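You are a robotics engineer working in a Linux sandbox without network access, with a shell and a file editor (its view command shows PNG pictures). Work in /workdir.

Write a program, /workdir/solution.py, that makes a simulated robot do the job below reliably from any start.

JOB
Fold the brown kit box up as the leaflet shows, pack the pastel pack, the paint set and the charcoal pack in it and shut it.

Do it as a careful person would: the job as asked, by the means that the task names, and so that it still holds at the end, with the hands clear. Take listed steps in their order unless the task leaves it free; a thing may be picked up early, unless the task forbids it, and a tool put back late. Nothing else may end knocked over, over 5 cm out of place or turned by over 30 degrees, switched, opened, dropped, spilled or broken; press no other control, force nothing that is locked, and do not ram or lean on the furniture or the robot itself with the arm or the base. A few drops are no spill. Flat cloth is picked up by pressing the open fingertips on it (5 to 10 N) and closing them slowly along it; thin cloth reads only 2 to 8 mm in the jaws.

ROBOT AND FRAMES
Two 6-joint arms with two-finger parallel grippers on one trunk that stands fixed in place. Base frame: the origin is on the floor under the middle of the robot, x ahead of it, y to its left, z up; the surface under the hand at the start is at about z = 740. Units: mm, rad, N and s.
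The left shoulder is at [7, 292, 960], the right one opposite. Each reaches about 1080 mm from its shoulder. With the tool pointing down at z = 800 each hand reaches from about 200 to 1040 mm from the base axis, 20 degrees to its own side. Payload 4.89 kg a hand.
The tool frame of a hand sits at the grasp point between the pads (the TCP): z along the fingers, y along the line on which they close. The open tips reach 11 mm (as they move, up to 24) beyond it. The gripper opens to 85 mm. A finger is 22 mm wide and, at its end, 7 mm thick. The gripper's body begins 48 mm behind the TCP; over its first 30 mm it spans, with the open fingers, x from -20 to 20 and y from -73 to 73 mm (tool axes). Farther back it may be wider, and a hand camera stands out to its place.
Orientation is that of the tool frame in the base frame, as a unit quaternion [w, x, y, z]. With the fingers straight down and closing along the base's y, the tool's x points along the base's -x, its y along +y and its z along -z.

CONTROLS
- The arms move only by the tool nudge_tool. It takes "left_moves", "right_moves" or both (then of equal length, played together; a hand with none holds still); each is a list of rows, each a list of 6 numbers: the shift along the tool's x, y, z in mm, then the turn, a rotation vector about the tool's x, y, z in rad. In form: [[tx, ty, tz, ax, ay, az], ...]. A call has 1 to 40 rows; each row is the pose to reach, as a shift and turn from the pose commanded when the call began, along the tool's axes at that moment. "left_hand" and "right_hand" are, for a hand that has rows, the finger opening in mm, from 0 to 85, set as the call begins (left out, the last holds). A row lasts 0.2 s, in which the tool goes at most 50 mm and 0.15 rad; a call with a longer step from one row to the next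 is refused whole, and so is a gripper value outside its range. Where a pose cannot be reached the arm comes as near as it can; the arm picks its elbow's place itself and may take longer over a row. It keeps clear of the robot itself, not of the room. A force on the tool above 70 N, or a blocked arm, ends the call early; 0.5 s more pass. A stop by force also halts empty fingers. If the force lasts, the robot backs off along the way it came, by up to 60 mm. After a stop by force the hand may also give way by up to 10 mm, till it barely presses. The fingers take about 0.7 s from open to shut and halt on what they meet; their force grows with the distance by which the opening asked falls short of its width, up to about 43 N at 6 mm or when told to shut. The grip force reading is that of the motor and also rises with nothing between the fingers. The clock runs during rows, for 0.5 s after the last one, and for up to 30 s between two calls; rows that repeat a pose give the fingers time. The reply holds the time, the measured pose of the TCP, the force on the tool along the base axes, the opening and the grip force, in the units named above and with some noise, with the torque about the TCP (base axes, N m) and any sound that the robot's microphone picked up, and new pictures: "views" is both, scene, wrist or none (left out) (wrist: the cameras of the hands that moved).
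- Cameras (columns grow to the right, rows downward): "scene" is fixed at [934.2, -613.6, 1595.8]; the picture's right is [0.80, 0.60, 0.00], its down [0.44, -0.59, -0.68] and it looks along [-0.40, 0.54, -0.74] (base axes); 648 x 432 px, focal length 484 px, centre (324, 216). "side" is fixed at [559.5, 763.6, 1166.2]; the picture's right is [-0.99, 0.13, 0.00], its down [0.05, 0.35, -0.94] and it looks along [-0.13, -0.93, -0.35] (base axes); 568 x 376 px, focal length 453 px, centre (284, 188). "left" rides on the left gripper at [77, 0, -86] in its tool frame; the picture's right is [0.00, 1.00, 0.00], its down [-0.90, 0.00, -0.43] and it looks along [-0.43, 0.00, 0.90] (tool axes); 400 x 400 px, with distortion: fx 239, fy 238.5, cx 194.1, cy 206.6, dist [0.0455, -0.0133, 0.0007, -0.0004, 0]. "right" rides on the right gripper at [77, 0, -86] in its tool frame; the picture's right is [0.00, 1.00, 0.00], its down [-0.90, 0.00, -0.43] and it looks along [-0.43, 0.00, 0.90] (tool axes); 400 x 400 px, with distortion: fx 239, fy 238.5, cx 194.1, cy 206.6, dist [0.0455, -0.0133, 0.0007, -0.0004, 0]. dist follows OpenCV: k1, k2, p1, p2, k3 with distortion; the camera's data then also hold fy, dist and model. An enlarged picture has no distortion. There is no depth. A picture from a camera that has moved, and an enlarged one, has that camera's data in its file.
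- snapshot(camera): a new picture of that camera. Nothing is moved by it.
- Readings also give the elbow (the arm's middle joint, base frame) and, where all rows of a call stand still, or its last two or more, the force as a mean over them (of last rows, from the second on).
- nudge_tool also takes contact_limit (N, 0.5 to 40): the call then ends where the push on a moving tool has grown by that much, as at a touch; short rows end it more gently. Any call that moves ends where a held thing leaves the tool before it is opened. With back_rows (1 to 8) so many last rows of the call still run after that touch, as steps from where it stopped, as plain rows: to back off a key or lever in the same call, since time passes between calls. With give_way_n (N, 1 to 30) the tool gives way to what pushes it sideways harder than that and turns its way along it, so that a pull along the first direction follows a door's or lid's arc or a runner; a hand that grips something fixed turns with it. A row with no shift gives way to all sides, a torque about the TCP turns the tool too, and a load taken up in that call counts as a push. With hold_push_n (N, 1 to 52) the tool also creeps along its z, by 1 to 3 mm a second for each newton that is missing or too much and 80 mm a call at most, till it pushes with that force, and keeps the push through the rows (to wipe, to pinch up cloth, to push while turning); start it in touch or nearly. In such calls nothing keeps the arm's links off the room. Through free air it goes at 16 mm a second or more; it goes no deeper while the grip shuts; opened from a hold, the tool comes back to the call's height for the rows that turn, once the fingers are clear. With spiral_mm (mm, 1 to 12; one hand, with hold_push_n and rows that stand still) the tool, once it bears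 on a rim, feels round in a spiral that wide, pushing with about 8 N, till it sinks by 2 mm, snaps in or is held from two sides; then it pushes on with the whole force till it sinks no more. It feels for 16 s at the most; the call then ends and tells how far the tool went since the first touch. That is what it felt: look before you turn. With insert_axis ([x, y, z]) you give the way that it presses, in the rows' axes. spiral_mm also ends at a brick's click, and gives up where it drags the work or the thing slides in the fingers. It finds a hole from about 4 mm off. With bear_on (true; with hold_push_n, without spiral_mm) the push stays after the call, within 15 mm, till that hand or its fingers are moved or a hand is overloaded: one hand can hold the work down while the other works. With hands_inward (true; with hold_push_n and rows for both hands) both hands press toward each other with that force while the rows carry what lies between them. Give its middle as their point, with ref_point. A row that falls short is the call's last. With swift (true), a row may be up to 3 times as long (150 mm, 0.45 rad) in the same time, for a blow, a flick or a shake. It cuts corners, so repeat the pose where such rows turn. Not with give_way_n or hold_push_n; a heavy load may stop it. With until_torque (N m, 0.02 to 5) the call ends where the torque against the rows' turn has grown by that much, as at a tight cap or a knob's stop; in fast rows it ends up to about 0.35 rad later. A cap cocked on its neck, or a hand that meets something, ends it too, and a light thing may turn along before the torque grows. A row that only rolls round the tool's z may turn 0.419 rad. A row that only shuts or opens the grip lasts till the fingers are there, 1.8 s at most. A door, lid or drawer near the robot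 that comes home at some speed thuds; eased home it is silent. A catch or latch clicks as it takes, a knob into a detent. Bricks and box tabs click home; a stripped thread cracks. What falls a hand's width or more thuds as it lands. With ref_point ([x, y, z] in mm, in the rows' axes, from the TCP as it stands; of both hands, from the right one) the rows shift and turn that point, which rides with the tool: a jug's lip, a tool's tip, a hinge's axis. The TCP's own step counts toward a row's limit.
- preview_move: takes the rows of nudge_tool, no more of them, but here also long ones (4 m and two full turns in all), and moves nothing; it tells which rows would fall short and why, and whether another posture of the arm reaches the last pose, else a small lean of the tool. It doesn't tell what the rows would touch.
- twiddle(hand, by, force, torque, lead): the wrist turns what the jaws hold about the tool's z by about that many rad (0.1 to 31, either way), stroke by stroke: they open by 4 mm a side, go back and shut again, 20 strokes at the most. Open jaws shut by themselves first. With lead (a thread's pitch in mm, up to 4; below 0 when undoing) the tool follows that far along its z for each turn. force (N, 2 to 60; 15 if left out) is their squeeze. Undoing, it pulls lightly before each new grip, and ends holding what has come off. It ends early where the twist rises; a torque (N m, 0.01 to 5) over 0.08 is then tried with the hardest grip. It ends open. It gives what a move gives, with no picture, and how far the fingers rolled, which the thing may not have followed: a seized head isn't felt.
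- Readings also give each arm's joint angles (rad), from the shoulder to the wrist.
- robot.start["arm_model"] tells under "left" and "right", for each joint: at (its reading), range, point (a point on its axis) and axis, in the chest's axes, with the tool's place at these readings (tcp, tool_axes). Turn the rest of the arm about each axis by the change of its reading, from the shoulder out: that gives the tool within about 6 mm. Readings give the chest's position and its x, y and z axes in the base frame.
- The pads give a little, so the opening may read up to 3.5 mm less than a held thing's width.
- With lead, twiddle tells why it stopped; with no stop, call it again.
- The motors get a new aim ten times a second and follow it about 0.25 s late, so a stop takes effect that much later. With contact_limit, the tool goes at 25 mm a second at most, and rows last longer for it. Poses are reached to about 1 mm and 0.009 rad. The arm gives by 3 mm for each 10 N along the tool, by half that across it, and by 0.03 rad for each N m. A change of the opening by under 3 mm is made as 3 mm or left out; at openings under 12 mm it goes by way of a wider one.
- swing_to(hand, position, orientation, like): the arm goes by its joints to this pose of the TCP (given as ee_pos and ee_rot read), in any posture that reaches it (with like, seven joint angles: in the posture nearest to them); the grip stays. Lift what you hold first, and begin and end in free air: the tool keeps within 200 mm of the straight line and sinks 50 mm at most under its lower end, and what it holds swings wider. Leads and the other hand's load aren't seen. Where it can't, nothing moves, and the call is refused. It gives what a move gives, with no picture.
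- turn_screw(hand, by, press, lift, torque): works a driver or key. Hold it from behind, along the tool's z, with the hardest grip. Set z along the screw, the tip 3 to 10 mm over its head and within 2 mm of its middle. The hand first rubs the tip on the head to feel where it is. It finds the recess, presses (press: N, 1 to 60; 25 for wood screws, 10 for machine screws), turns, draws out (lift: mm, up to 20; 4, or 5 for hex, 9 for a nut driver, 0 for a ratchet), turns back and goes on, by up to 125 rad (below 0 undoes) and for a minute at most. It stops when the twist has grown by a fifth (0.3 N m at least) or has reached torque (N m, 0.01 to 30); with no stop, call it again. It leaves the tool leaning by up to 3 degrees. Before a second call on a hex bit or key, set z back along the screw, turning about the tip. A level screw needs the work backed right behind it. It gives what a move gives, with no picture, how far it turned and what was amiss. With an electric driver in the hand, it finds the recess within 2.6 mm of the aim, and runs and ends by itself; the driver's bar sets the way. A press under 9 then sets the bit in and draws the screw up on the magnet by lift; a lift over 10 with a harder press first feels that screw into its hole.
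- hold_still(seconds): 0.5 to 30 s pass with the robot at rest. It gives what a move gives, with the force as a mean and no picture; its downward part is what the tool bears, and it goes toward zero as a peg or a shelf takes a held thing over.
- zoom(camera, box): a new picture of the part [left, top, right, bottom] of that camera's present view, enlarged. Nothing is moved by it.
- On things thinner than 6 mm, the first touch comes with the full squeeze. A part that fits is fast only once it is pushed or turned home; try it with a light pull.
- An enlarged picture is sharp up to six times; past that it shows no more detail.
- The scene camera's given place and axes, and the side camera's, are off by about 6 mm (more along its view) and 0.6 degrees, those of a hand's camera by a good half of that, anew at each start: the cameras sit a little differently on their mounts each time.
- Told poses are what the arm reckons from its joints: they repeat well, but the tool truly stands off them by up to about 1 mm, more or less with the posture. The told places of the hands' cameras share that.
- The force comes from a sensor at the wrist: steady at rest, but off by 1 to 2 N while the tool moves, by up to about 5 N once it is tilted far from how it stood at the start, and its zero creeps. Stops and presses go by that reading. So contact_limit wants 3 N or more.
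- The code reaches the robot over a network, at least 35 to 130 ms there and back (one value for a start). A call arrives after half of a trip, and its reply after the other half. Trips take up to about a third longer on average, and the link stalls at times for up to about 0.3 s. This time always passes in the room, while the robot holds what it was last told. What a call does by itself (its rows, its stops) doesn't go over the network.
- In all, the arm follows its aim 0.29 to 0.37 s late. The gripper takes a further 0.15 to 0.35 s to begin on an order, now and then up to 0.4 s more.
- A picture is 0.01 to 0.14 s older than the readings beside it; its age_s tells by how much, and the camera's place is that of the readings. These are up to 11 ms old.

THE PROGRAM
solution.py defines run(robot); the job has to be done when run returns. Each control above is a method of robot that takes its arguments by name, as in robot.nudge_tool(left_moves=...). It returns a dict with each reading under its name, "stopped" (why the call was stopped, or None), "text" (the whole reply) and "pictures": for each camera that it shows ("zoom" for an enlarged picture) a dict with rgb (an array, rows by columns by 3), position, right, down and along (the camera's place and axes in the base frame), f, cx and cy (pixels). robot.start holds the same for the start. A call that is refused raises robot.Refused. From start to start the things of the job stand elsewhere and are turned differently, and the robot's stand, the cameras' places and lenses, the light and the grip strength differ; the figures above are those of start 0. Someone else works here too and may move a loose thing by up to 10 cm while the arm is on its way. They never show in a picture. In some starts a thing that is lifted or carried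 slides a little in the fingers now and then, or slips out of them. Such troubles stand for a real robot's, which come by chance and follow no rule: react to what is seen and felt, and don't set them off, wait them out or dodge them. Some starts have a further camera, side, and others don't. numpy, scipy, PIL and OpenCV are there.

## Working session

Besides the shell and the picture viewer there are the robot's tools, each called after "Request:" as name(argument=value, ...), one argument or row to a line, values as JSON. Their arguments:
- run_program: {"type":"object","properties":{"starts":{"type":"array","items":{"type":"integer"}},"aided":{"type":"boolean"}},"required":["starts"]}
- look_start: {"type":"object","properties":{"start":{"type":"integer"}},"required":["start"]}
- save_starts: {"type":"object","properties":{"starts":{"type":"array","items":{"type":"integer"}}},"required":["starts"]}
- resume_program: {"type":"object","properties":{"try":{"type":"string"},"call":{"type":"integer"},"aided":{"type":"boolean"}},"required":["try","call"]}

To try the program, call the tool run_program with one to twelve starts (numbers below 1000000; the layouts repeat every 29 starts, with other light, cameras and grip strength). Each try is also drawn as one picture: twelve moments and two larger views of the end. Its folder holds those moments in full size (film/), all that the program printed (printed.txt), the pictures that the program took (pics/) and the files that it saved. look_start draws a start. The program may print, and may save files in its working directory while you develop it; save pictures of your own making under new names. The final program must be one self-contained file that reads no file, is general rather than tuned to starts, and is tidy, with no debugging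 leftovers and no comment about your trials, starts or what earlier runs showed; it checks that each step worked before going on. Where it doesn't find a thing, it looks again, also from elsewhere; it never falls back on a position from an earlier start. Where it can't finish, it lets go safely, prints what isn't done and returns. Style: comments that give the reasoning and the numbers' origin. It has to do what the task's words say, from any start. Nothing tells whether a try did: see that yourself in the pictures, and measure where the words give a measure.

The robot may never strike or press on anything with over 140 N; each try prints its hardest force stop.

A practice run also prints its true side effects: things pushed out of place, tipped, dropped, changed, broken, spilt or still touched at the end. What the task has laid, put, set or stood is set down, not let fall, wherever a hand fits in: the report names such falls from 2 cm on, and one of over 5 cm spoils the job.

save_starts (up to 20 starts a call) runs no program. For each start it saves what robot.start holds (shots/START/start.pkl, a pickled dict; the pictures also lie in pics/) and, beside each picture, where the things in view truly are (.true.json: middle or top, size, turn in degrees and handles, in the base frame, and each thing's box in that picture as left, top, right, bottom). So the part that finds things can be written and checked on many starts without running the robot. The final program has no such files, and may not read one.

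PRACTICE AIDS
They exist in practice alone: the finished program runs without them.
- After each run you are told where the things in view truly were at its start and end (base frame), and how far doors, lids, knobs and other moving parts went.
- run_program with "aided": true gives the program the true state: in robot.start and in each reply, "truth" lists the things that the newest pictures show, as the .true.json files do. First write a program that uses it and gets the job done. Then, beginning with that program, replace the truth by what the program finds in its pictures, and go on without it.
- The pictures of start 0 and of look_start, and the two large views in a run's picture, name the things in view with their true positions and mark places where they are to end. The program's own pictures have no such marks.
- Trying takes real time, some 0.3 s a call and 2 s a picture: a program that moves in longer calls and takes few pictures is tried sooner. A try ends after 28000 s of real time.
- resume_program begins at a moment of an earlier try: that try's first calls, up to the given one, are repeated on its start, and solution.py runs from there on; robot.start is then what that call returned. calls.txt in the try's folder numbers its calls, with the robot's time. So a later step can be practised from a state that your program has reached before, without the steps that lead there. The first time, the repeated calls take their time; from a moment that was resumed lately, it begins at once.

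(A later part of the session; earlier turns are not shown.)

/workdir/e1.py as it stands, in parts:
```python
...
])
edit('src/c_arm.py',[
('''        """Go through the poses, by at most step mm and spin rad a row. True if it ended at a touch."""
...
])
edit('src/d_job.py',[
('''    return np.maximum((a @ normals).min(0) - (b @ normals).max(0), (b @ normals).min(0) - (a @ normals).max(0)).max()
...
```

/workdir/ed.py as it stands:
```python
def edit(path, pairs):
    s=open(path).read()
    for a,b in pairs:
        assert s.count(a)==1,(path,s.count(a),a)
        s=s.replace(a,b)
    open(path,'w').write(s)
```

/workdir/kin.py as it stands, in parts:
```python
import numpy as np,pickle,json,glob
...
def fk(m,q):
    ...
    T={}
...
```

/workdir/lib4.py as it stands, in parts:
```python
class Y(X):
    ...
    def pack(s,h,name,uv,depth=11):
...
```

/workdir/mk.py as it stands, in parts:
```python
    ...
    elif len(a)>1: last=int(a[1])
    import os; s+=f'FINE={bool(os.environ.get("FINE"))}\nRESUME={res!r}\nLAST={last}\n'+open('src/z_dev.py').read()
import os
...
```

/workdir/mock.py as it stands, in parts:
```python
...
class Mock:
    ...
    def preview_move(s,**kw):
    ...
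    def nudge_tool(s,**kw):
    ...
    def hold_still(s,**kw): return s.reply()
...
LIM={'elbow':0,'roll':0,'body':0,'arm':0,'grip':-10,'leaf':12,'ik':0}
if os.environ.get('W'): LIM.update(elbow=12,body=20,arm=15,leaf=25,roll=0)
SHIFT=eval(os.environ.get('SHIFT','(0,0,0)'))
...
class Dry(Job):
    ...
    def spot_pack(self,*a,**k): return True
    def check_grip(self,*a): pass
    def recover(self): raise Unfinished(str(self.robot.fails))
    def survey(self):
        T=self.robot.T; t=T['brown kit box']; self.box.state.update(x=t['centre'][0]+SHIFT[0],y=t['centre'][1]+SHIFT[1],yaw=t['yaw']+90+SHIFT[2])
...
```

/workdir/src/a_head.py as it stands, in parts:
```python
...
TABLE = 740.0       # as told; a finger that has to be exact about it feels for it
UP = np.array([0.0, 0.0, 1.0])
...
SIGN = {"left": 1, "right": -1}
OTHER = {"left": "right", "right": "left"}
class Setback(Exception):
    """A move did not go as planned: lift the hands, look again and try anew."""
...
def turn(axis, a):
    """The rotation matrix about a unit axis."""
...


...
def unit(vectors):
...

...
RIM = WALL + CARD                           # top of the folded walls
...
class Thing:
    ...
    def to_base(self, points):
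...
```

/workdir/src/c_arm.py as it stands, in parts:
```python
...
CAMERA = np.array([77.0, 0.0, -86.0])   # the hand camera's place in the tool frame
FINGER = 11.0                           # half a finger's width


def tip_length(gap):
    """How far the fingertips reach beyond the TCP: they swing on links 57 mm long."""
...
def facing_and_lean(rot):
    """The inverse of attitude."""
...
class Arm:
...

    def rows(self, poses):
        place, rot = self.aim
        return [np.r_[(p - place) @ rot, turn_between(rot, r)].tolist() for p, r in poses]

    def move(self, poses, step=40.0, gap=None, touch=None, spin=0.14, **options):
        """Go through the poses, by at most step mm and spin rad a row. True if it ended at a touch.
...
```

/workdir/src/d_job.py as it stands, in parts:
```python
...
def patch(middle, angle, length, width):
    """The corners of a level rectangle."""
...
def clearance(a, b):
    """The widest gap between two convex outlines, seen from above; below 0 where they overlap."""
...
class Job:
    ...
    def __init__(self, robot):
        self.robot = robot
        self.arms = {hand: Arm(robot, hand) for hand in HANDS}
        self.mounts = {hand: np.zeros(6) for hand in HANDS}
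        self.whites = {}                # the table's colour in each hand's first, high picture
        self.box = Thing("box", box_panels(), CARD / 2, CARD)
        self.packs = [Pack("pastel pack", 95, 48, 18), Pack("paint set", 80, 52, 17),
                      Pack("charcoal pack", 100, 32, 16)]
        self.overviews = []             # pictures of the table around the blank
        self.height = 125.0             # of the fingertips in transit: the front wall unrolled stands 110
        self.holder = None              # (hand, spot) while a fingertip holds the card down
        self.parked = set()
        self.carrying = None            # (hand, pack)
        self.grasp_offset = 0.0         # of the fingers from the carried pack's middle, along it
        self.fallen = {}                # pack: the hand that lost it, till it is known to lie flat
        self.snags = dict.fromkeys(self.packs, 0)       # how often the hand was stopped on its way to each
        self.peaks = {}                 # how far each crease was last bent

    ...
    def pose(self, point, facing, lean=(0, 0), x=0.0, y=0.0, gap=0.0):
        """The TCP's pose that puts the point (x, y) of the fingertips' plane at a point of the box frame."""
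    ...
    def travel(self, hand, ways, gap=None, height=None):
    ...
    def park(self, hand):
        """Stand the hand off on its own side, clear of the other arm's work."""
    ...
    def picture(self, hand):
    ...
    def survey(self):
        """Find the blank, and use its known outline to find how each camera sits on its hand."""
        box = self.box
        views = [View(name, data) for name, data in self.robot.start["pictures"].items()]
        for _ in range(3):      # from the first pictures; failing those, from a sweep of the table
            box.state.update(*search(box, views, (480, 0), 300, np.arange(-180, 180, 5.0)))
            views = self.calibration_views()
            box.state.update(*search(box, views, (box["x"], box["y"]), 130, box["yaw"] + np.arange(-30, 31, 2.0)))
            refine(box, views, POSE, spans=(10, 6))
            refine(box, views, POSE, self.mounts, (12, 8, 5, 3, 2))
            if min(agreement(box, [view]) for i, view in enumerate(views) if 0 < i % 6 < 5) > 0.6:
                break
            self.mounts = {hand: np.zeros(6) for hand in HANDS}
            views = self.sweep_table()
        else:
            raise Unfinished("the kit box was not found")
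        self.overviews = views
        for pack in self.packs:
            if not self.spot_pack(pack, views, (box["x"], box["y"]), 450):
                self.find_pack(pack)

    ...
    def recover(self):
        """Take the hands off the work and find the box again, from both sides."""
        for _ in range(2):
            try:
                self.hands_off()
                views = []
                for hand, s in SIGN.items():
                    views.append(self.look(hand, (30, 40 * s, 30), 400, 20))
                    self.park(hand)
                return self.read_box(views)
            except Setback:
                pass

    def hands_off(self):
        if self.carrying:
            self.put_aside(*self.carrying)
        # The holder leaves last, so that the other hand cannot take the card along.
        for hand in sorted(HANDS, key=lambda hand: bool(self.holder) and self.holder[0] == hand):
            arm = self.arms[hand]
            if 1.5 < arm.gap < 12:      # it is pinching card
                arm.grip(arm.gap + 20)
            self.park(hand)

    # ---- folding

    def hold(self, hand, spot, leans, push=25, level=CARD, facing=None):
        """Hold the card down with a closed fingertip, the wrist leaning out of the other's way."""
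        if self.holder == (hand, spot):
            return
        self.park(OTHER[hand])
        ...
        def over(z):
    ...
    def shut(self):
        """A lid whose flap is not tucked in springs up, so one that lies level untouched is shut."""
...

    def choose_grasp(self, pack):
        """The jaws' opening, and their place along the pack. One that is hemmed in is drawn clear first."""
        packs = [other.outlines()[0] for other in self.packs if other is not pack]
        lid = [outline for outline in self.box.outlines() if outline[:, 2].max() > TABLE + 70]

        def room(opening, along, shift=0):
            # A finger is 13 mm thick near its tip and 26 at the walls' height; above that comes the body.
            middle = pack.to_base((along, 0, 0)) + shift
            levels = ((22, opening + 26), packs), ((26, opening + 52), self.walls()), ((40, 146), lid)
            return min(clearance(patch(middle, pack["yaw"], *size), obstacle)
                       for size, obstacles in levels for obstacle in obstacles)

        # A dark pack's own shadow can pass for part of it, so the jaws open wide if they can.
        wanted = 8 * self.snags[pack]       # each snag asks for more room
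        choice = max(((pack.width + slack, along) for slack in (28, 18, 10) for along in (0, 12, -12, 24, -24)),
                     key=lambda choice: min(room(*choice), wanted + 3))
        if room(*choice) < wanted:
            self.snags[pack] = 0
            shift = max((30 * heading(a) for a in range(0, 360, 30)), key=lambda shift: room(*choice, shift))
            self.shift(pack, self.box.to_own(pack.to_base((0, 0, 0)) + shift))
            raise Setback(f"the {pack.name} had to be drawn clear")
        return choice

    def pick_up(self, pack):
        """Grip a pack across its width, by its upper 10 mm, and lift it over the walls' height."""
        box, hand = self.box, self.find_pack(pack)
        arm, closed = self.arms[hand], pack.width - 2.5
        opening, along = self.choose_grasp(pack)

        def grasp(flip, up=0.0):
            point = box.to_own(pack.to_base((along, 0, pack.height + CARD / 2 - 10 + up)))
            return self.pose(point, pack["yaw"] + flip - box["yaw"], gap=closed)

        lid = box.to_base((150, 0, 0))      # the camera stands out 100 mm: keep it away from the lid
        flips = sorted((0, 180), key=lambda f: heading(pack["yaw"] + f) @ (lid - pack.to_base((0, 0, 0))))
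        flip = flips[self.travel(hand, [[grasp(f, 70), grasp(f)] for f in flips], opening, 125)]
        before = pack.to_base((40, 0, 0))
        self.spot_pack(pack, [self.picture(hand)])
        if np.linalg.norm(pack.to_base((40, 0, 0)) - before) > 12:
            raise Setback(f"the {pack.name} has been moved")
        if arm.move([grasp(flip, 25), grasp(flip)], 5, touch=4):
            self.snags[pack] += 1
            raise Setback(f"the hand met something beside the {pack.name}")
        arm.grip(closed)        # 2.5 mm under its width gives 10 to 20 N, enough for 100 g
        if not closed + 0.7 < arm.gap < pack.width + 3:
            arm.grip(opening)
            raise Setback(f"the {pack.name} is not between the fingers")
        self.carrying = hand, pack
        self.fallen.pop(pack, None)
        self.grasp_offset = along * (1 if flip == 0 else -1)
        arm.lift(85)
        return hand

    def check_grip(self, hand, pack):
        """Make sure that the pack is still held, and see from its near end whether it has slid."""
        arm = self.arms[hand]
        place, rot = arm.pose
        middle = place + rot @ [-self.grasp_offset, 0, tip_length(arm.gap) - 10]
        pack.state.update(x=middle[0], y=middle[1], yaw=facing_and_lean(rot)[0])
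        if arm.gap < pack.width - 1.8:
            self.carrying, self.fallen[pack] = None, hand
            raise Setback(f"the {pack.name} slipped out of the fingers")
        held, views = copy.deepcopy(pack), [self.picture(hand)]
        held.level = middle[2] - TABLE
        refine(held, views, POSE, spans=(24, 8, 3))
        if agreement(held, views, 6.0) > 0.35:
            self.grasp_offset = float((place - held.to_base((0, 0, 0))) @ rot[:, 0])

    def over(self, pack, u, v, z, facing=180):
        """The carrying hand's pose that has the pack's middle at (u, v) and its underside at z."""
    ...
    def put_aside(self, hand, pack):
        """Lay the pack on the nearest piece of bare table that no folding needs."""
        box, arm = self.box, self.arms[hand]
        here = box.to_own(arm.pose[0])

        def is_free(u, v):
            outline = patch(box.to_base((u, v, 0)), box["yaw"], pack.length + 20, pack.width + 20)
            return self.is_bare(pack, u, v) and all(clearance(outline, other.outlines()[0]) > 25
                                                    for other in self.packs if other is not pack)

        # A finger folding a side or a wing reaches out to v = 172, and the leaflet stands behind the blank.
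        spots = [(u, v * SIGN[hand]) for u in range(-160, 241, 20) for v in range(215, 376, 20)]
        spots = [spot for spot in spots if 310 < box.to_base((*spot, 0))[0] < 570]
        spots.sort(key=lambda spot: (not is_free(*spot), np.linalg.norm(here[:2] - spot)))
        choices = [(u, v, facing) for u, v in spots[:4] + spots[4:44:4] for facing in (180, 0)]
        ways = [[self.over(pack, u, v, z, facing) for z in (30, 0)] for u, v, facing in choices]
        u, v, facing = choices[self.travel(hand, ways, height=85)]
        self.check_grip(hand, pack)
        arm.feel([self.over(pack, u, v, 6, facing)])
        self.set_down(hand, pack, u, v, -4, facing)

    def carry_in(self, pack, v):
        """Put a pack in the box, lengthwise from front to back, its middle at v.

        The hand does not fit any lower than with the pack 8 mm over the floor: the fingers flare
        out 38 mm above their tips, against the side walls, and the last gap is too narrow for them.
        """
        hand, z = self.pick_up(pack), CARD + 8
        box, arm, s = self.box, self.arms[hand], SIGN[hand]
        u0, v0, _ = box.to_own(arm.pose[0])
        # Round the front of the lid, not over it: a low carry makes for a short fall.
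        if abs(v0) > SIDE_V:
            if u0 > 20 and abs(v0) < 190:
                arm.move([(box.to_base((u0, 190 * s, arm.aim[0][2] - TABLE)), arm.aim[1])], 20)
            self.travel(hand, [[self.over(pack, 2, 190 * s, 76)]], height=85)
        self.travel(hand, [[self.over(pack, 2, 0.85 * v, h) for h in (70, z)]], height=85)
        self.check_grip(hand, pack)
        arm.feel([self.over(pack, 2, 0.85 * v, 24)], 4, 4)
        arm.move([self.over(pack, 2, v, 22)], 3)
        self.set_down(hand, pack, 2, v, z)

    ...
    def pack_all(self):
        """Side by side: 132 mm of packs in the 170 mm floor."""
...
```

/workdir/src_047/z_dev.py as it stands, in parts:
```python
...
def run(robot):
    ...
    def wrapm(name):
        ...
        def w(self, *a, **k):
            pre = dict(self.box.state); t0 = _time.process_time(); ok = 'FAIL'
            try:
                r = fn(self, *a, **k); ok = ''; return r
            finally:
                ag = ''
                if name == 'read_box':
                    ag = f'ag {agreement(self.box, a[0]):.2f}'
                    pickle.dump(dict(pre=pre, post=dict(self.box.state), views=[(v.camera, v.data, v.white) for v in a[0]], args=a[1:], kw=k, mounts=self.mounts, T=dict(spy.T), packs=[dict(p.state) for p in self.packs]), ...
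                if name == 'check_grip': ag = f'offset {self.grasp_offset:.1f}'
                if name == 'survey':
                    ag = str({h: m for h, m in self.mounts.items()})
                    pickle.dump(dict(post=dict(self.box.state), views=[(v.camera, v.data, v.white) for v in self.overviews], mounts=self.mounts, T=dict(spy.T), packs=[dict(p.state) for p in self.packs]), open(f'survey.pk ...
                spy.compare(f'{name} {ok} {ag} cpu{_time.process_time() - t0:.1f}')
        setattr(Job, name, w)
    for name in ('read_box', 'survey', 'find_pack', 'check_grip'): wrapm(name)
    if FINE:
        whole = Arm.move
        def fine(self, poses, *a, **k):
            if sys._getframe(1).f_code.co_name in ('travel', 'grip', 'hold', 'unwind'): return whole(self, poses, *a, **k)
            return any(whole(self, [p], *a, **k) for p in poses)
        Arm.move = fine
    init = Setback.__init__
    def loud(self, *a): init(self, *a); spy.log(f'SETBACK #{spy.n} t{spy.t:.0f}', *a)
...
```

```bash
cd /workdir && cp -r src src_053 && python3 - <<'E'
from ed import edit
edit('src/c_arm.py',[
("""FINGER = 11.0                           # half a finger's width
""","""FINGER = 11.0                           # half a finger's width
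SHOULDER = np.array([60.0, 420.0])      # the left arm's first axis, which is upright, by the arm model
"""),
("""    def rows(self, poses):
""","""    def from_shoulder(self, point):
        return point[:2] - SHOULDER * [1, SIGN[self.name]]

    def rows(self, poses):
"""),
])
edit('src/d_job.py',[
("""self.snags = dict.fromkeys(self.packs, 0)       # how often the hand was stopped on its way to each""",
 """self.snags = dict.fromkeys(self.packs, 0)       # how often in a row a hand failed to grip each"""),
("""        arm = self.arms[hand]

        def tip(point, z):
            return self.pose((*point[:2], z), 90 * SIGN[hand])

        self.park(OTHER[hand])
        self.travel(hand, [[tip(start, RIM + 12), tip(start, height), tip(end, height)]], gap=0)
        if arm.move([tip(start, height)], 4, touch=3):
            # The rubber grips a pack twice as well as the table does, so a light push takes it along.
            arm.move([tip(end, self.tip(hand)[2])], 2, hold_push_n=6)
""","""        box, arm = self.box, self.arms[hand]
        outward = np.r_[unit(arm.from_shoulder(box.to_base((*start[:2], 0)))), 0] @ turn(UP, box["yaw"])

        def leaning(lean, point, z):
            return self.pose((*point[:2], z), 90 * SIGN[hand], lean * outward)

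        self.park(OTHER[hand])
        tips = [partial(leaning, lean) for lean in (0, 18, 32)]     # each 15 degrees reach 60 mm nearer the shoulder
        ways = [[tip(start, RIM + 12), tip(start, height), tip(end, height)] for tip in tips]
        tip = tips[self.travel(hand, ways, gap=0)]
        if arm.move([tip(start, height)], 4, touch=3):
            # The rubber grips a pack twice as well as the table does, so a light push takes it along.
            arm.move([tip(end, self.tip(hand)[2])], 2, hold_push_n=6, insert_axis=(-UP @ arm.aim[1]).tolist())
"""),
("""    def choose_grasp(self, pack):
""","""    def choose_grasp(self, hand, pack):
"""),
("""            return min(clearance(patch(middle, pack["yaw"], *size), obstacle)
                       for size, obstacles in levels for obstacle in obstacles)

        # A dark pack's own shadow can pass for part of it, so the jaws open wide if they can.
        wanted = 8 * self.snags[pack]       # each snag asks for more room
""","""            gaps = [clearance(patch(middle, pack["yaw"], *size), obstacle)
                    for size, obstacles in levels for obstacle in obstacles]
            # Within 280 mm of its shoulder's axis, an upright hand brings the arm against the trunk.
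            return min(*gaps, np.linalg.norm(self.arms[hand].from_shoulder(middle)) - 280)

        # A dark pack's own shadow can pass for part of it, so the jaws open wide if they can.
        wanted = 8 * self.snags[pack] ** 2      # each failure asks for more room
"""),
("""        opening, along = self.choose_grasp(pack)
""","""        opening, along = self.choose_grasp(hand, pack)
        self.snags[pack] += 1
"""),
("""            self.snags[pack] += 1
            raise Setback(f"the hand met something beside the {pack.name}")
""","""            raise Setback(f"the hand met something beside the {pack.name}")
"""),
("""        self.carrying = hand, pack
        self.fallen.pop(pack, None)
""","""        self.carrying, self.snags[pack] = (hand, pack), 0
        self.fallen.pop(pack, None)
"""),
('''        """Make sure that the pack is still held, and see from its near end whether it has slid."""
        arm = self.arms[hand]
        place, rot = arm.pose
        middle = place + rot @ [-self.grasp_offset, 0, tip_length(arm.gap) - 10]
        pack.state.update(x=middle[0], y=middle[1], yaw=facing_and_lean(rot)[0])
        if arm.gap < pack.width - 1.8:
            self.carrying, self.fallen[pack] = None, hand
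            raise Setback(f"the {pack.name} slipped out of the fingers")
        held, views = copy.deepcopy(pack), [self.picture(hand)]
        held.level = middle[2] - TABLE
        refine''','''        """Note the pack's place as under the hand, and make sure that it is still held."""
        arm = self.arms[hand]
        place, rot = arm.pose
        pack.state.update(zip("xy", place - self.grasp_offset * rot[:, 0]), yaw=facing_and_lean(rot)[0])
        if arm.gap < pack.width - 1.8:
            self.carrying, self.fallen[pack] = None, hand
            raise Setback(f"the {pack.name} slipped out of the fingers")

    def carry(self, hand, pack, ways):
        """Travel with a pack, just over the walls' height. Returns the index of the way taken."""
        self.check_grip(hand, pack)
        try:
            return self.travel(hand, ways, height=85)
        finally:        # a slip also ends the move early
            self.check_grip(hand, pack)

    def measure_grasp(self, hand, pack):
        """See from the carried pack's near end whether it has slid in the fingers."""
        place, rot = self.arms[hand].pose
        held, views = copy.deepcopy(pack), [self.picture(hand)]
        held.level = place[2] - TABLE - tip_length(self.arms[hand].gap) + 10
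        refine'''),
("""        u, v, facing = choices[self.travel(hand, ways, height=85)]
        self.check_grip(hand, pack)
""","""        u, v, facing = choices[self.carry(hand, pack, ways)]
        self.measure_grasp(hand, pack)
"""),
("""                arm.move([(box.to_base((u0, 190 * s, arm.aim[0][2] - TABLE)), arm.aim[1])], 20)
            self.travel(hand, [[self.over(pack, 2, 190 * s, 76)]], height=85)
        self.travel(hand, [[self.over(pack, 2, 0.85 * v, h) for h in (70, z)]], height=85)
        self.check_grip(hand, pack)
""","""                arm.move([(box.to_base((u0, 190 * s, arm.aim[0][2] - TABLE)), arm.aim[1])], 20)
            self.carry(hand, pack, [[self.over(pack, 2, 190 * s, 76)]])
        self.carry(hand, pack, [[self.over(pack, 2, 0.85 * v, h) for h in (70, z)]])
        self.measure_grasp(hand, pack)
"""),
("""        for _ in range(2):
            try:
                self.hands_off()
""","""        for _ in range(3):
            try:
                self.hands_off()
"""),
])
edit('src/z_dev.py',[("if name == 'check_grip': ag","if name == 'measure_grasp': ag"),("'find_pack', 'check_grip')","'find_pack', 'measure_grasp')")])
edit('mock.py',[("    def check_grip(self,*a): pass\n","    def check_grip(self,*a): pass\n    def measure_grasp(self,*a): pass\n")])
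E
awk 'length>120{print FILENAME": "FNR}' src/[a-e]*.py
python3 mk.py res 049_start62 9; grep -n "STEP 9" -A12 runs/049_start62/log.txt | head -5; sed -n '470,478p' runs/049_start62/calls.txt | cut -c1-150
export OMP_NUM_THREADS=1; time RAKE=1 python3 mock.py
```

```text
runs/049_start62 call 407
315:STEP 9 #407 t828 packing
316-  #409 t835 l travel:583<travel:657<look:701 tip[  0.9 -39.1 251.3] F[-1.1 -0.4  0.2] g60.5   
317-LOOK #410 t835 read_box  ag 0.91 cpu0.2 box(408,-18,17) dpos [-1.4  0.6] dyaw -0.3 fron=90/90 top=88/83 inne=92/96 back=42/43 lid=5/4 flap=58/58 lside=90/89 lfear=90/90 lbear=86/86 lwing=95/96 rside=90/89 rfear=90/90 rbear=86/86 rwing=98/98
318-  #412 t838 l travel:583<travel:657<look:701 tip[ 63.2 256.3 175.8] F[-0.3 -0.1  1.1] g60.5   
319-LOOK #413 t838 find_pack   cpu0.0 box(408,-18,17) dpos [-1.4  0.6] dyaw -0.3 fron=90/90 top=88/83 inne=92/96 back=42/43 lid=5/4 flap=58/58 lside=90/89 lfear=90/90 lbear=86/86 lwing=95/96 rside=90/89 rfear=90/90 rbear=86/86 rwing=98/98
470 921.5 s preview_move
471 925.7 s nudge_tool
472 925.7 s preview_move
473 928.9 s nudge_tool
474 928.9 s snapshot
475 929.0 s preview_move
476 929.1 s preview_move
477 932.0 s nudge_tool
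478 932.1 s preview_move
0 [464.0, -84.0] -35 ['aside'] 
1 [376.0, 52.0] 19 [] 
2 [425.0, -108.0] 17 [] 
3 [423.0, 3.0] 31 [] 
4 [440.0, -7.0] 16 [] 
5 [457.0, -26.0] 0 [] 
6 [417.0, 70.0] -6 [] 
7 [423.0, -63.0] 8 [] 
8 [538.0, 137.0] -20 [] 
9 [388.0, 44.0] -10 [] 
10 [489.0, 53.0] -17 ['aside'] 
11 [522.0, -60.0] 21 ['aside'] 
12 [450.0, -153.0] -34 ['aside'] 
13 [417.0, 43.0] 13 ['aside'] 
14 [424.0, -23.0] 16 ['aside'] 
15 [497.0, -56.0] 38 [] 
16 [419.0, 8.0] 35 [] 
17 [379.0, -51.0] 15 [] 
18 [367.0, -23.0] -6 [] fold.body=-0
19 [450.0, -29.0] 16 [] 
20 [368.0, 31.0] -27 [] 
21 [418.0, -42.0] -15 [] 
22 [389.0, -15.0] -4 [] 
23 [448.0, -79.0] -33 ['aside'] 
24 [468.0, -13.0] 30 [] 
25 [532.0, 55.0] 12 ['aside'] 
26 [463.0, 7.0] -18 [] 
27 [474.0, 33.0] 31 ['aside'] 
28 [506.0, -55.0] -33 ['aside'] 
real	1m3.372s
user	1m59.771s
sys	0m0.234s
```

```bash
cd /workdir && grep -n -E "^  #4[3-7][0-9] |^LOOK #4[3-7][0-9] " runs/049_start62/log.txt | cut -c1-230 | tail -32; cat x5.py
```

```text
332:  #430 t867 l lift:548<set_down:1406<carry_in:1453 tip[ 2.9 44.3 88.5] F[-0.4 -0.6 -0.3] g51.1   
333:  #431 t869 l lift:548<travel:577<travel:657 tip[  3.3  45.1 248.1] F[-0.5 -0.6  0.3] g51.1   
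334:  #433 t872 l travel:583<travel:657<look:701 tip[ -0.5 -38.7 249.7] F[-0.5 -0.4 -0.5] g51.1   
335:LOOK #434 t872 read_box  ag 0.91 cpu0.2 box(407,-18,17) dpos [-1.5  0.8] dyaw -0.3 fron=90/90 top=88/83 inne=92/96 back=42/43 lid=5/4 flap=58/58 lside=90/89 lfear=90/90 lbear=86/86 lwing=95/96 rside=90/89 rfear=90/90 rbear=86/
336:  #436 t876 l travel:583<travel:657<park:664 tip[115.8 309.7 259. ] F[-0.5 -0.4  0.1] g51.1   
337:  #438 t880 r travel:583<travel:657<look:701 tip[  2.   38.3 246.6] F[ 0.2 -0.3  0.1] g30.0   
338:LOOK #439 t880 read_box  ag 0.91 cpu0.3 box(409,-19,16) dpos [-0.  -0.1] dyaw -0.5 fron=90/90 top=88/83 inne=92/96 back=40/43 lid=9/4 flap=58/58 lside=90/89 lfear=90/90 lbear=86/86 lwing=95/96 rside=90/89 rfear=90/90 rbear=86/
339:  #441 t884 r travel:583<travel:657<look:701 tip[-135.4 -253.2  172.1] F[-0.1 -0.2 -0.2] g30.0   
340:LOOK #442 t884 find_pack   cpu0.0 box(409,-19,16) dpos [-0.  -0.1] dyaw -0.5 fron=90/90 top=88/83 inne=92/96 back=40/43 lid=9/4 flap=58/58 lside=90/89 lfear=90/90 lbear=86/86 lwing=95/96 rside=90/89 rfear=90/90 rbear=86/86 rwi
341:  #444 t886 r travel:583<travel:657<pick_up:1361 tip[-136.5 -240.5   86. ] F[0.2 0.4 0.2] g79.9   
342:  #446 t890 r pick_up:1366<carry_in:1441<act:1488 tip[-135.9 -241.9   15.9] F[0.3 0.6 0.4] g79.9   | paint set=309,-377,748,86,0
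343:  #447 t892 r grip:538<pick_up:1369<carry_in:1441 tip[-136.  -242.1    7.9] F[ 0.6 -0.2  0. ] g49.9   
344:  #448 t894 r grip:538<pick_up:1371<carry_in:1441 tip[-135.9 -242.    15.9] F[0.3 0.1 0.2] g79.9   
346:  #449 t897 r lift:548<travel:577<travel:657 tip[-136.2 -241.2  256.1] F[ 0.8 -0.  -0.2] g79.9   
347:  #451 t899 r travel:583<travel:657<park:664 tip[ -73.3 -323.3  266.6] F[-0.1  0.  -0.2] g79.9   
348:  #453 t902 l travel:583<travel:657<look:701 tip[ 30.5  77.9 318.1] F[ 0.1 -0.1 -0.5] g51.1   
349:  #456 t905 l travel:583<travel:657<park:664 tip[114.2 310.5 259.7] F[-1.  -0.5  0. ] g51.1   
350:  #458 t908 r travel:583<travel:657<look:701 tip[ 30.7 -79.8 325.9] F[-0.3  0.3 -0.4] g79.9   
351:  #461 t912 r travel:583<travel:657<park:664 tip[ -74.5 -321.8  267. ] F[ 0.3  0.3 -0.1] g79.9   
352:LOOK #461 t912 read_box  ag 0.95 cpu0.4 box(408,-19,17) dpos [-0.8  0.4] dyaw -0.4 fron=90/90 top=88/83 inne=92/96 back=40/43 lid=9/4 flap=58/58 lside=90/89 lfear=90/90 lbear=86/86 lwing=95/96 rside=90/89 rfear=90/90 rbear=86/
353:  #463 t916 r travel:583<travel:657<look:701 tip[  0.1  38.8 257.4] F[-0.1 -0.1  0.2] g79.9   
354:LOOK #464 t916 read_box  ag 0.92 cpu0.3 box(409,-19,16) dpos [0.2 0.2] dyaw -0.6 fron=90/90 top=88/83 inne=92/96 back=39/43 lid=9/4 flap=58/58 lside=90/89 lfear=90/90 lbear=86/86 lwing=95/96 rside=90/89 rfear=90/90 rbear=86/86
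355:  #466 t920 r travel:583<travel:657<look:701 tip[-136.6 -256.5  183.1] F[0.5 0.3 0. ] g79.9   
356:  #468 t921 r lift:548<travel:577<travel:657 tip[-136.7 -257.1  256.4] F[ 0.2 -0.1 -0.7] g79.9   
358:  #471 t926 r unwind:569<travel:588<travel:657 tip[-136.3 -257.2  256.4] F[ 0.3  0.5 -0.8] g79.9   
359:  #473 t929 r travel:583<travel:657<look:701 tip[-196.3 -269.3  315. ] F[0.4 0.3 0.1] g79.9   
360:LOOK #474 t929 find_pack   cpu0.2 box(409,-19,16) dpos [0.2 0.2] dyaw -0.6 fron=90/90 top=88/83 inne=92/96 back=39/43 lid=9/4 flap=58/58 lside=90/89 lfear=90/90 lbear=86/86 lwing=95/96 rside=90/89 rfear=90/90 rbear=86/86 rwing
362:  #477 t932 r unwind:569<travel:588<travel:657 tip[-196.6 -268.5  315.2] F[-0.3  0.2 -0.1] g79.9   

def experiment(job, spy):
    for a in job.arms.values(): a.aim = a.pose
    job.parked = set(); job.holder = None; job.peaks['flap'] = 122
    job.crease_lid(); job.raise_lid(); job.shut()
```

```bash
cd /workdir && cat > x7.py <<'E'

def experiment(job, spy):
    for a in job.arms.values(): a.aim = a.pose
    job.parked = {'left'}; job.holder = None
    p = job.box.to_base((2, 45, 0)); job.packs[0].state.update(x=p[0], y=p[1], yaw=job.box['yaw'])
    job.packs[1].state.update(x=309, y=-377, yaw=86)
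    job.pack_all(); job.shut()
E
X=x7.py python3 mk.py res 049_start62 9
```

```text
runs/049_start62 call 407
```

Request:
resume_program(
  try="049_start62",
  call=474,
  aided=true,
)

```text
start 62: the program ran to its end; ended at 1208 s after 156 calls; force stops 0; side effects: none; picture: runs/054_start62/film.png
truly, at the start (base frame, mm): brown kit box middle [440.0, -7.0, 741.0], turned -74.0 degrees; pastel pack middle [399.0, 232.0, 749.0], turned -130.0 degrees; brown kit box inside top [441.0, -7.0, 742.0], turned -74.0 degrees; paint set middle [346.0, -289.0, 748.0], turned 87.0 degrees; charcoal pack middle [477.0, -244.0, 748.0], turned 141.0 degrees; brown kit box left lid wing middle [586.0, 143.0, 741.0], turned to 0.0 degrees (shut 90.0, open 0.0); brown kit box lid flap middle [692.0, 67.0, 741.0], turned to -0.0 degrees (shut 90.0, open 0.0); brown kit box lid middle [612.0, 43.0, 741.0], turned to -0.0 degrees (shut 90.0, open 0.0); brown kit box left back ear middle [495.0, 126.0, 741.0], turned to 0.0 degrees (shut 90.0, open 0.0); brown kit box right back ear middle [559.0, -89.0, 741.0], turned to 0.0 degrees (shut 90.0, open 0.0); brown kit box right side middle [472.0, -115.0, 741.0], turned to -0.0 degrees (shut 90.0, open 0.0); leaflet middle [860.0, -44.0, 873.0], turned -82.0 degrees; brown kit box back wall middle [528.0, 19.0, 741.0], turned to -0.0 degrees (shut 90.0, open 0.0); brown kit box right lid wing middle [644.0, -54.0, 741.0], turned to 0.0 degrees (shut 90.0, open 0.0); brown kit box right front ear middle [384.0, -141.0, 741.0], turned to -0.0 degrees (shut 90.0, open 0.0); brown kit box left side middle [408.0, 101.0, 741.0], turned to -0.0 degrees (shut 90.0, open 0.0)
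truly, at the end (base frame, mm): brown kit box middle [409.0, -19.0, 741.0], turned -73.0 degrees; pastel pack middle [399.0, 24.0, 751.0], turned 17.0 degrees; paint set middle [425.0, -60.0, 750.0], turned 16.0 degrees; charcoal pack middle [413.0, -17.0, 750.0], turned 17.0 degrees; brown kit box right side middle [434.0, -102.0, 768.0], turned to 89.3 degrees (shut 90.0, open 0.0); brown kit box right lid wing middle [435.0, -95.0, 774.0], turned to 97.0 degrees (shut 90.0, open 0.0); brown kit box left lid wing middle [388.0, 58.0, 774.0], turned to 95.8 degrees (shut 90.0, open 0.0); brown kit box left side middle [385.0, 63.0, 768.0], turned to 89.3 degrees (shut 90.0, open 0.0); brown kit box left back ear middle [453.0, 54.0, 768.0], turned to 89.5 degrees (shut 90.0, open 0.0); brown kit box right back ear middle [486.0, -57.0, 768.0], turned to 89.5 degrees (shut 90.0, open 0.0); brown kit box wall top middle [350.0, -37.0, 794.0], turned to 86.6 degrees (shut 90.0, open 0.0); brown kit box lid middle [415.0, -18.0, 794.0], turned to 92.4 degrees (shut 90.0, open 0.0); brown kit box back wall middle [472.0, -1.0, 768.0], turned to 87.8 degrees (shut 90.0, open 0.0); brown kit box lid flap middle [355.0, -36.0, 771.0], turned to 86.2 degrees (shut 90.0, open 0.0); brown kit box inner wall middle [352.0, -37.0, 768.0], turned to 93.9 degrees (shut 90.0, open 0.0); brown kit box front wall middle [347.0, -38.0, 768.0], turned to 89.5 degrees (shut 90.0, open 0.0)
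truly, parts that move: brown kit box left lid wing turns from 90 (shut) to 0 (open) degrees: 0 at the start, 0 to 96.5 on the way, 95.8 at the end; brown kit box lid flap turns from 90 (shut) to 0 (open) degrees: -0 at the start, -0 to 101.7 on the way, 86.2 at the end; brown kit box lid turns from 90 (shut) to 0 (open) degrees: -0 at the start, -0 to 92.4 on the way, 92.4 at the end; brown kit box left back ear turns from 90 (shut) to 0 (open) degrees: 0 at the start, 0 to 90 on the way, 89.5 at the end; brown kit box right back ear turns from 90 (shut) to 0 (open) degrees: 0 at the start, 0 to 90 on the way, 89.5 at the end; brown kit box right side turns from 90 (shut) to 0 (open) degrees: -0 at the start, -0 to 89.3 on the way, 89.3 at the end; brown kit box back wall turns from 90 (shut) to 0 (open) degrees: -0 at the start, -0 to 90.5 on the way, 87.8 at the end; brown kit box right lid wing turns from 90 (shut) to 0 (open) degrees: 0 at the start, 0 to 97.7 on the way, 97 at the end
packing the paint set: the paint set had to be drawn clear
done 562 1205.4
```

```bash
cd /workdir && grep -E "drag|SETBACK|measure_grasp|preview" runs/054_start62/log.txt | cut -c1-200 | head -30; sed -n '195,225p' runs/048_start82/calls.txt | cut -c1-160; cat runs/048_start82/printed.txt; grep -n "STEP 5" runs/049_start82/log.txt
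```

```text
#422 preview right travel:585<travel:661<look:705 right hand would fall short: row 2, 3, 4, 5, 6 (row 2: joint 6 at its end (1 is at the shoulder); short by 17.0 mm and 0.611 rad; another posture of t
#428 preview right travel:585<travel:661<drag:1314 right hand would fall short: row 7 (row 7: the arm would meet the robot's body; short by 46.0 mm and 0.0 rad; another posture of the arm reaches the 
#431 preview right travel:585<travel:661<drag:1314 right hand would fall short: row 6 (row 6: the arm would meet the robot's body; short by 46.0 mm and 0.0 rad; another posture of the arm reaches the 
  #433 t968 r travel:587<travel:661<drag:1314 tip[-198.6 -316.4   66.1] F[-0.1 -0.4  0.1] g0.0   | folded shirt=413,-741,750,-91,0
  #434 t971 r drag:1315<shift:1325<choose_grasp:1361 tip[-198.4 -316.4   19. ] F[ 0.8 -0.4  1.4] g0.0 STOP in row 14 (right hand): the force on the tool changed by as much as was asked; the  
  #435 t975 r drag:1317<shift:1325<choose_grasp:1361 tip[-169.8 -324.5   18.5] F[-3.5  0.4  7.7] g0.0   | paint set=338,-377,748,86,0
  #436 t976 r lift:552<drag:1321<shift:1325 tip[-169.6 -324.3   69.2] F[ 0.4 -1.  -0.4] g0.0   
SETBACK #436 t976 the paint set had to be drawn clear
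#457 preview right travel:585<travel:661<look:705 right hand would fall short: row 2, 3, 4, 5, 6 (row 2: joint 6 at its end (1 is at the shoulder); short by 14.0 mm and 0.541 rad; another posture of t
LOOK #474 t1032 measure_grasp  offset -13.1 cpu0.0 box(409,-19,16) dpos [-0.3  0.2] dyaw -0.6 fron=90/90 top=88/83 inne=92/96 back=39/43 lid=9/4 flap=58/58 lside=90/89 lfear=90 lbear=86/86 lwing=95/96
#491 preview right travel:585<travel:661<look:705 right hand would fall short: row 3, 4, 5, 6 (row 3: joint 6 at its end (1 is at the shoulder); short by 17.0 mm and 0.611 rad; another posture of the 
#497 preview right travel:585<travel:661<pick_up:1378 right hand would fall short: row 4, 5, 6, 7 (row 4: joint 6 at its end (1 is at the shoulder); short by 32.0 mm and 0.454 rad; another posture of 
LOOK #511 t1086 measure_grasp  offset -4.0 cpu0.0 box(409,-19,16) dpos [0.1 0.1] dyaw -0.5 fron=90/90 top=88/83 inne=92/96 back=39/43 lid=9/4 flap=58/58 lside=90/89 lfear=90 lbear=86/86 lwing=95/96 rs
195 391.6 s preview_move
196 396.9 s nudge_tool
197 396.9 s preview_move
198 400.6 s nudge_tool
199 400.7 s snapshot
200 401.3 s preview_move
201 401.3 s preview_move
202 405.0 s nudge_tool
203 405.1 s preview_move
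204 405.1 s preview_move
205 412.0 s nudge_tool
206 413.3 s nudge_tool
207 415.2 s nudge_tool
208 417.1 s nudge_tool
209 417.1 s preview_move
210 417.2 s preview_move
211 422.5 s nudge_tool
212 422.6 s preview_move
213 425.4 s nudge_tool
214 427.4 s nudge_tool
215 427.4 s preview_move
216 430.7 s nudge_tool
217 430.8 s preview_move
218 433.7 s nudge_tool
219 433.7 s snapshot
220 433.8 s preview_move
221 436.7 s nudge_tool
222 436.8 s preview_move
223 439.9 s nudge_tool
224 439.9 s snapshot
225 440.0 s preview_move
locking the front wall: the finger did not land on the table
locking the front wall: the finger did not land on the table
locking the front wall: the finger did not land on the table
The box is folded, packed and shut.
118:STEP 5 #164 t330 locking the front wall
```

```bash
cd /workdir && cat > solution.py <<'E'
import numpy as np
def run(robot):
    print(robot.start['text'][:1500])
    o=robot.hold_still(seconds=1); print(o['text'][:900])
    for c in ('scene','left','right'):
        o=robot.snapshot(camera=c)
    for t in o['truth']:
        if 'kit' in t['name']: print(t['name'],t.get('centre'),t.get('yaw'),t.get('now'))
E
```

```text
(no output)
```

Request:
resume_program(
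  try="048_start82",
  call=207,
  aided=true,
)

```text
start 82: the program ran to its end; ended at 417 s after 4 calls; force stops 0; side effects: kit box is still touched; picture: runs/055_start82/film.png
truly, at the start (base frame, mm): brown kit box middle [468.0, -13.0, 741.0], turned -60.0 degrees; pastel pack middle [381.0, 263.0, 749.0], turned 14.0 degrees; brown kit box inside top [469.0, -13.0, 742.0], turned -60.0 degrees; paint set middle [385.0, -297.0, 748.0], turned -19.0 degrees; charcoal pack middle [506.0, -316.0, 748.0], turned 98.0 degrees; brown kit box lid flap middle [696.0, 117.0, 741.0], turned to -0.0 degrees (shut 90.0, open 0.0); brown kit box lid middle [623.0, 76.0, 741.0], turned to -0.0 degrees (shut 90.0, open 0.0); brown kit box left lid wing middle [575.0, 166.0, 741.0], turned to 0.0 degrees (shut 90.0, open 0.0); leaflet middle [860.0, 6.0, 873.0], turned -87.0 degrees; brown kit box back wall middle [547.0, 32.0, 741.0], turned to -0.0 degrees (shut 90.0, open 0.0); brown kit box right lid wing middle [677.0, -12.0, 741.0], turned to 0.0 degrees (shut 90.0, open 0.0); brown kit box left back ear middle [491.0, 129.0, 741.0], turned to 0.0 degrees (shut 90.0, open 0.0); brown kit box right back ear middle [603.0, -66.0, 741.0], turned to 0.0 degrees (shut 90.0, open 0.0); brown kit box left side middle [412.0, 84.0, 741.0], turned to -0.0 degrees (shut 90.0, open 0.0); brown kit box right side middle [524.0, -111.0, 741.0], turned to -0.0 degrees (shut 90.0, open 0.0); fox t-shirt middle [683.0, -808.0, 776.0], its own corners (two of the hem, then the upper outer ends) [[604.0, -807.0, 742.0], [676.0, -797.0, 742.0], [731.0, -900.0, 741.0], [628.0, -725.0, 741.0]], the middle of its top edge [766.0, -821.0, 745.0], 19%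 lying open
truly, at the end (base frame, mm): brown kit box middle [474.0, -14.0, 741.0], turned -60.0 degrees; pastel pack middle [381.0, 263.0, 749.0], turned 14.0 degrees; brown kit box inside top [475.0, -13.0, 742.0], turned -60.0 degrees; paint set middle [385.0, -297.0, 748.0], turned -19.0 degrees; charcoal pack middle [506.0, -316.0, 748.0], turned 98.0 degrees; brown kit box inner wall middle [345.0, -87.0, 742.0], turned to 1.1 degrees (shut 90.0, open 0.0); brown kit box back wall middle [553.0, 31.0, 741.0], turned to 0.0 degrees (shut 90.0, open 0.0); brown kit box right back ear middle [559.0, -34.0, 769.0], turned to 85.0 degrees (shut 90.0, open 0.0); brown kit box left back ear middle [500.0, 70.0, 769.0], turned to 85.7 degrees (shut 90.0, open 0.0); brown kit box wall top middle [369.0, -73.0, 741.0], turned to 1.2 degrees (shut 90.0, open 0.0); brown kit box right side middle [517.0, -90.0, 768.0], turned to 86.4 degrees (shut 90.0, open 0.0); brown kit box left side middle [430.0, 63.0, 768.0], turned to 85.3 degrees (shut 90.0, open 0.0); brown kit box front wall middle [395.0, -59.0, 741.0], turned to -0.0 degrees (shut 90.0, open 0.0); brown kit box right front ear middle [447.0, -96.0, 769.0], turned to 85.8 degrees (shut 90.0, open 0.0); brown kit box left front ear middle [389.0, 6.0, 770.0], turned to 86.5 degrees (shut 90.0, open 0.0); brown kit box lid middle [629.0, 74.0, 741.0], turned to -0.0 degrees (shut 90.0, open 0.0)
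truly, parts that move: brown kit box lid flap turns from 90 (shut) to 0 (open) degrees: -0 at the start, -0 to -0 on the way, -0 at the end; brown kit box lid turns from 90 (shut) to 0 (open) degrees: -0 at the start, -0 to -0 on the way, -0 at the end; brown kit box left lid wing turns from 90 (shut) to 0 (open) degrees: 0 at the start, 0 to 0 on the way, 0 at the end; brown kit box back wall turns from 90 (shut) to 0 (open) degrees: -0 at the start, -0 to -0 on the way, 0 at the end; brown kit box right lid wing turns from 90 (shut) to 0 (open) degrees: 0 at the start, 0 to 0 on the way, 0 at the end; brown kit box left back ear turns from 90 (shut) to 0 (open) degrees: 0 at the start, -8.4 to 146.1 on the way, 85.7 at the end; brown kit box right back ear turns from 90 (shut) to 0 (open) degrees: 0 at the start, -12.1 to 144.6 on the way, 85 at the end; brown kit box left side turns from 90 (shut) to 0 (open) degrees: -0 at the start, -0 to 142 on the way, 85.3 at the end
time: 415.2
left_ee_pos: [505.5, 4.2, 763.9]
left_ee_rot: [-0.106, 0.488, 0.846, -0.189]
left_wrist_force: [2.0, 1.6, 26.9]
left_still pressing with: 28
left_wrist_torque: [-0.17, 0.28, 0.02]
left_finger_gap: 0.0
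left_grip_force: 17.9
left_joint angles: [0.389, 0.672, 0.0, 1.705, 2.103, 1.227, -0.705]
left_elbow: [301.9, 313.0, 1292.9]
right_ee_pos: [308.4, -110.6, 770.2]
right_ee_rot: [0.001, 0.951, 0.308, -0.019]
right_wrist_force: [-0.1, -0.4, 1.0]
right_wrist_torque: [0.04, -0.02, 0.0]
right_finger_gap: 0.0
right_grip_force: 17.6
right_joint angles: [0.545, 0.271, 0.0, 2.426, 2.658, 1.564, 3.06]
right_elbow: [153.9, -354.9, 1370.0]
right joints allow a turn about the tool's z of: [0.0, -6.109]
chest position: [-0.2, 0.1, 960.1]
chest axes: [[1.0, 0.0, 0.0004], [0.0, 1.0, 0.0], [-0.0004, 0.0, 1.0]]
time: 416.7
left_ee_pos: [505.5, 4.2, 763.9]
left_ee_rot: [-0.106, 0.488, 0.846, -0.189]
left_wrist_force: [2.0, 1.1, 27.0]
left_mean force: [1.96, 1.36, 27.02]
left_still pressing with: 28
left_wrist_torque: [-0.12, 0.3, 0.02]
left_finger_gap: 0.0
left_grip_force: 17.3
left_joint angles: [0.389, 0.672, 0.0, 1.705, 2.103, 1.227, -0.705]
left_elbow: [301.9, 313.0, 1292.9]
right_ee_pos: [308.4, -110.6, 770.2]
right_ee_rot: [0.001, 0.951, 0.308, -0.019]
right_wrist_force: [-0.3, -0.6, 0.5]
right_mean force: [-0.41, -0.59, 0.69]
right_wrist_torque: [0.06, -0.04, 0.01]
right_finger_gap: 0.0
right_grip_force: 17.4
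right_joint angles: [0.545, 0.271, 0.0, 2.426, 2.658, 1.564, 3.06]
right_elbow: [153.9, -354.9, 1370.0]
chest position: [-0.2, 0.1, 960.1]
chest axes: [[1.0, 0.0, 0.0004], [0.0, 1.0, 0.0], [-0.0004, 0.0, 1.0]]
brown kit box [474.0, -14.0, 741.0] -60.0 None
brown kit box inside None -60.0 None
brown kit box inner wall [345.0, -87.0, 742.0] None 1.1
brown kit box back wall [553.0, 31.0, 741.0] None 0.0
brown kit box right back ear [559.0, -34.0, 769.0] None 85.0
brown kit box left back ear [500.0, 70.0, 769.0] None 85.7
brown kit box wall top [369.0, -73.0, 741.0] None 1.2
brown kit box right side [517.0, -90.0, 768.0] None 86.4
brown kit box left side [430.0, 63.0, 768.0] None 85.3
brown kit box front wall [395.0, -59.0, 741.0] None -0.0
brown kit box right front ear [447.0, -96.0, 769.0] None 85.8
brown kit box left front ear [389.0, 6.0, 770.0] None 86.5
brown kit box lid [629.0, 74.0, 741.0] None -0.0
```

```bash
cd /workdir && sed -i "s/if os.environ.get('W'): LIM.update(elbow=12,body=20,arm=15,leaf=25,roll=0)/if os.environ.get('W'): LIM.update(elbow=12,body=20,arm=15,leaf=25,roll=0)\nif os.environ.get('ROLL'): LIM.update(roll=float(os.environ['ROLL']))/" mock.py && export OMP_NUM_THREADS=1; ROLL=12 RAKE=1 python3 mock.py | cut -c1-220
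```

```text
0 [464.0, -84.0] -35 ['aside'] 
1 [376.0, 52.0] 19 [] 
2 [425.0, -108.0] 17 [] look.roll=5 fold.roll=4
3 [423.0, 3.0] 31 [] look.roll=1 fold.roll=0
4 [440.0, -7.0] 16 [] 
5 [457.0, -26.0] 0 [] 
6 [417.0, 70.0] -6 [] 
7 [423.0, -63.0] 8 [] 
8 [538.0, 137.0] -20 [] look.roll=5 fold.roll=5
9 [388.0, 44.0] -10 [] 
10 [489.0, 53.0] -17 ['aside'] look.roll=7 fold.roll=6
11 [522.0, -60.0] 21 ['aside'] look.roll=2 fold.roll=2
12 [450.0, -153.0] -34 ['aside'] look.roll=8 fold.roll=7
13 [417.0, 43.0] 13 ['aside'] 
14 [424.0, -23.0] 16 ['aside'] pick_up.roll=8
15 [497.0, -56.0] 38 [] look.roll=10 fold.roll=9
16 [419.0, 8.0] 35 [] look.roll=6 fold.roll=6
17 [379.0, -51.0] 15 [] 
18 [367.0, -23.0] -6 [] fold.body=-0
19 [450.0, -29.0] 16 [] 
20 [368.0, 31.0] -27 [] look.roll=7 fold.roll=6
21 [418.0, -42.0] -15 [] 
22 [389.0, -15.0] -4 [] 
23 [448.0, -79.0] -33 ['aside'] look.roll=3 pick_up.roll=2 carry.roll=10 fold.roll=3
24 [468.0, -13.0] 30 [] look.roll=5 fold.roll=5
25 [532.0, 55.0] 12 ['aside'] 
26 [463.0, 7.0] -18 [] fold.roll=11
27 [474.0, 33.0] 31 ['aside'] look.roll=2 pick_up.roll=6 fold.roll=2
28 [506.0, -55.0] -33 ['aside'] look.roll=10 fold.roll=9
```

```bash
cd /workdir && cat > solution.py <<'E'
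import numpy as np
def run(robot):
    def pv(rows): 
        return robot.preview_move(right_moves=rows)['text'][:230].replace('\n',' ')
    for a in (0,0.01,0.02,0.035,0.05,0.07): print(a,pv([[0,0,-10,0,0,a]]))
    def go(rows,**k):
        o=robot.nudge_tool(right_moves=rows,**k); print(o['stopped'],o['right_ee_pos'],o['right_joint angles'],o['text'][-200:].replace('\n',' ')[:0]); return o
    go([[0,0,-10,0,0,0]]*3)
    go([[0,0,-10,0,0,-0.1]]*3)
    for a in (0.08,0.09,0.1,0.11,0.12,0.135,0.15): print(a,pv([[0,0,0,0,0,a]]))
    go([[0,0,0,0,0,0.11]]*3)
    go([[0,0,2*k,0,0,0] for k in range(1,7)],contact_limit=4)
E
```

```text
(no output)
```

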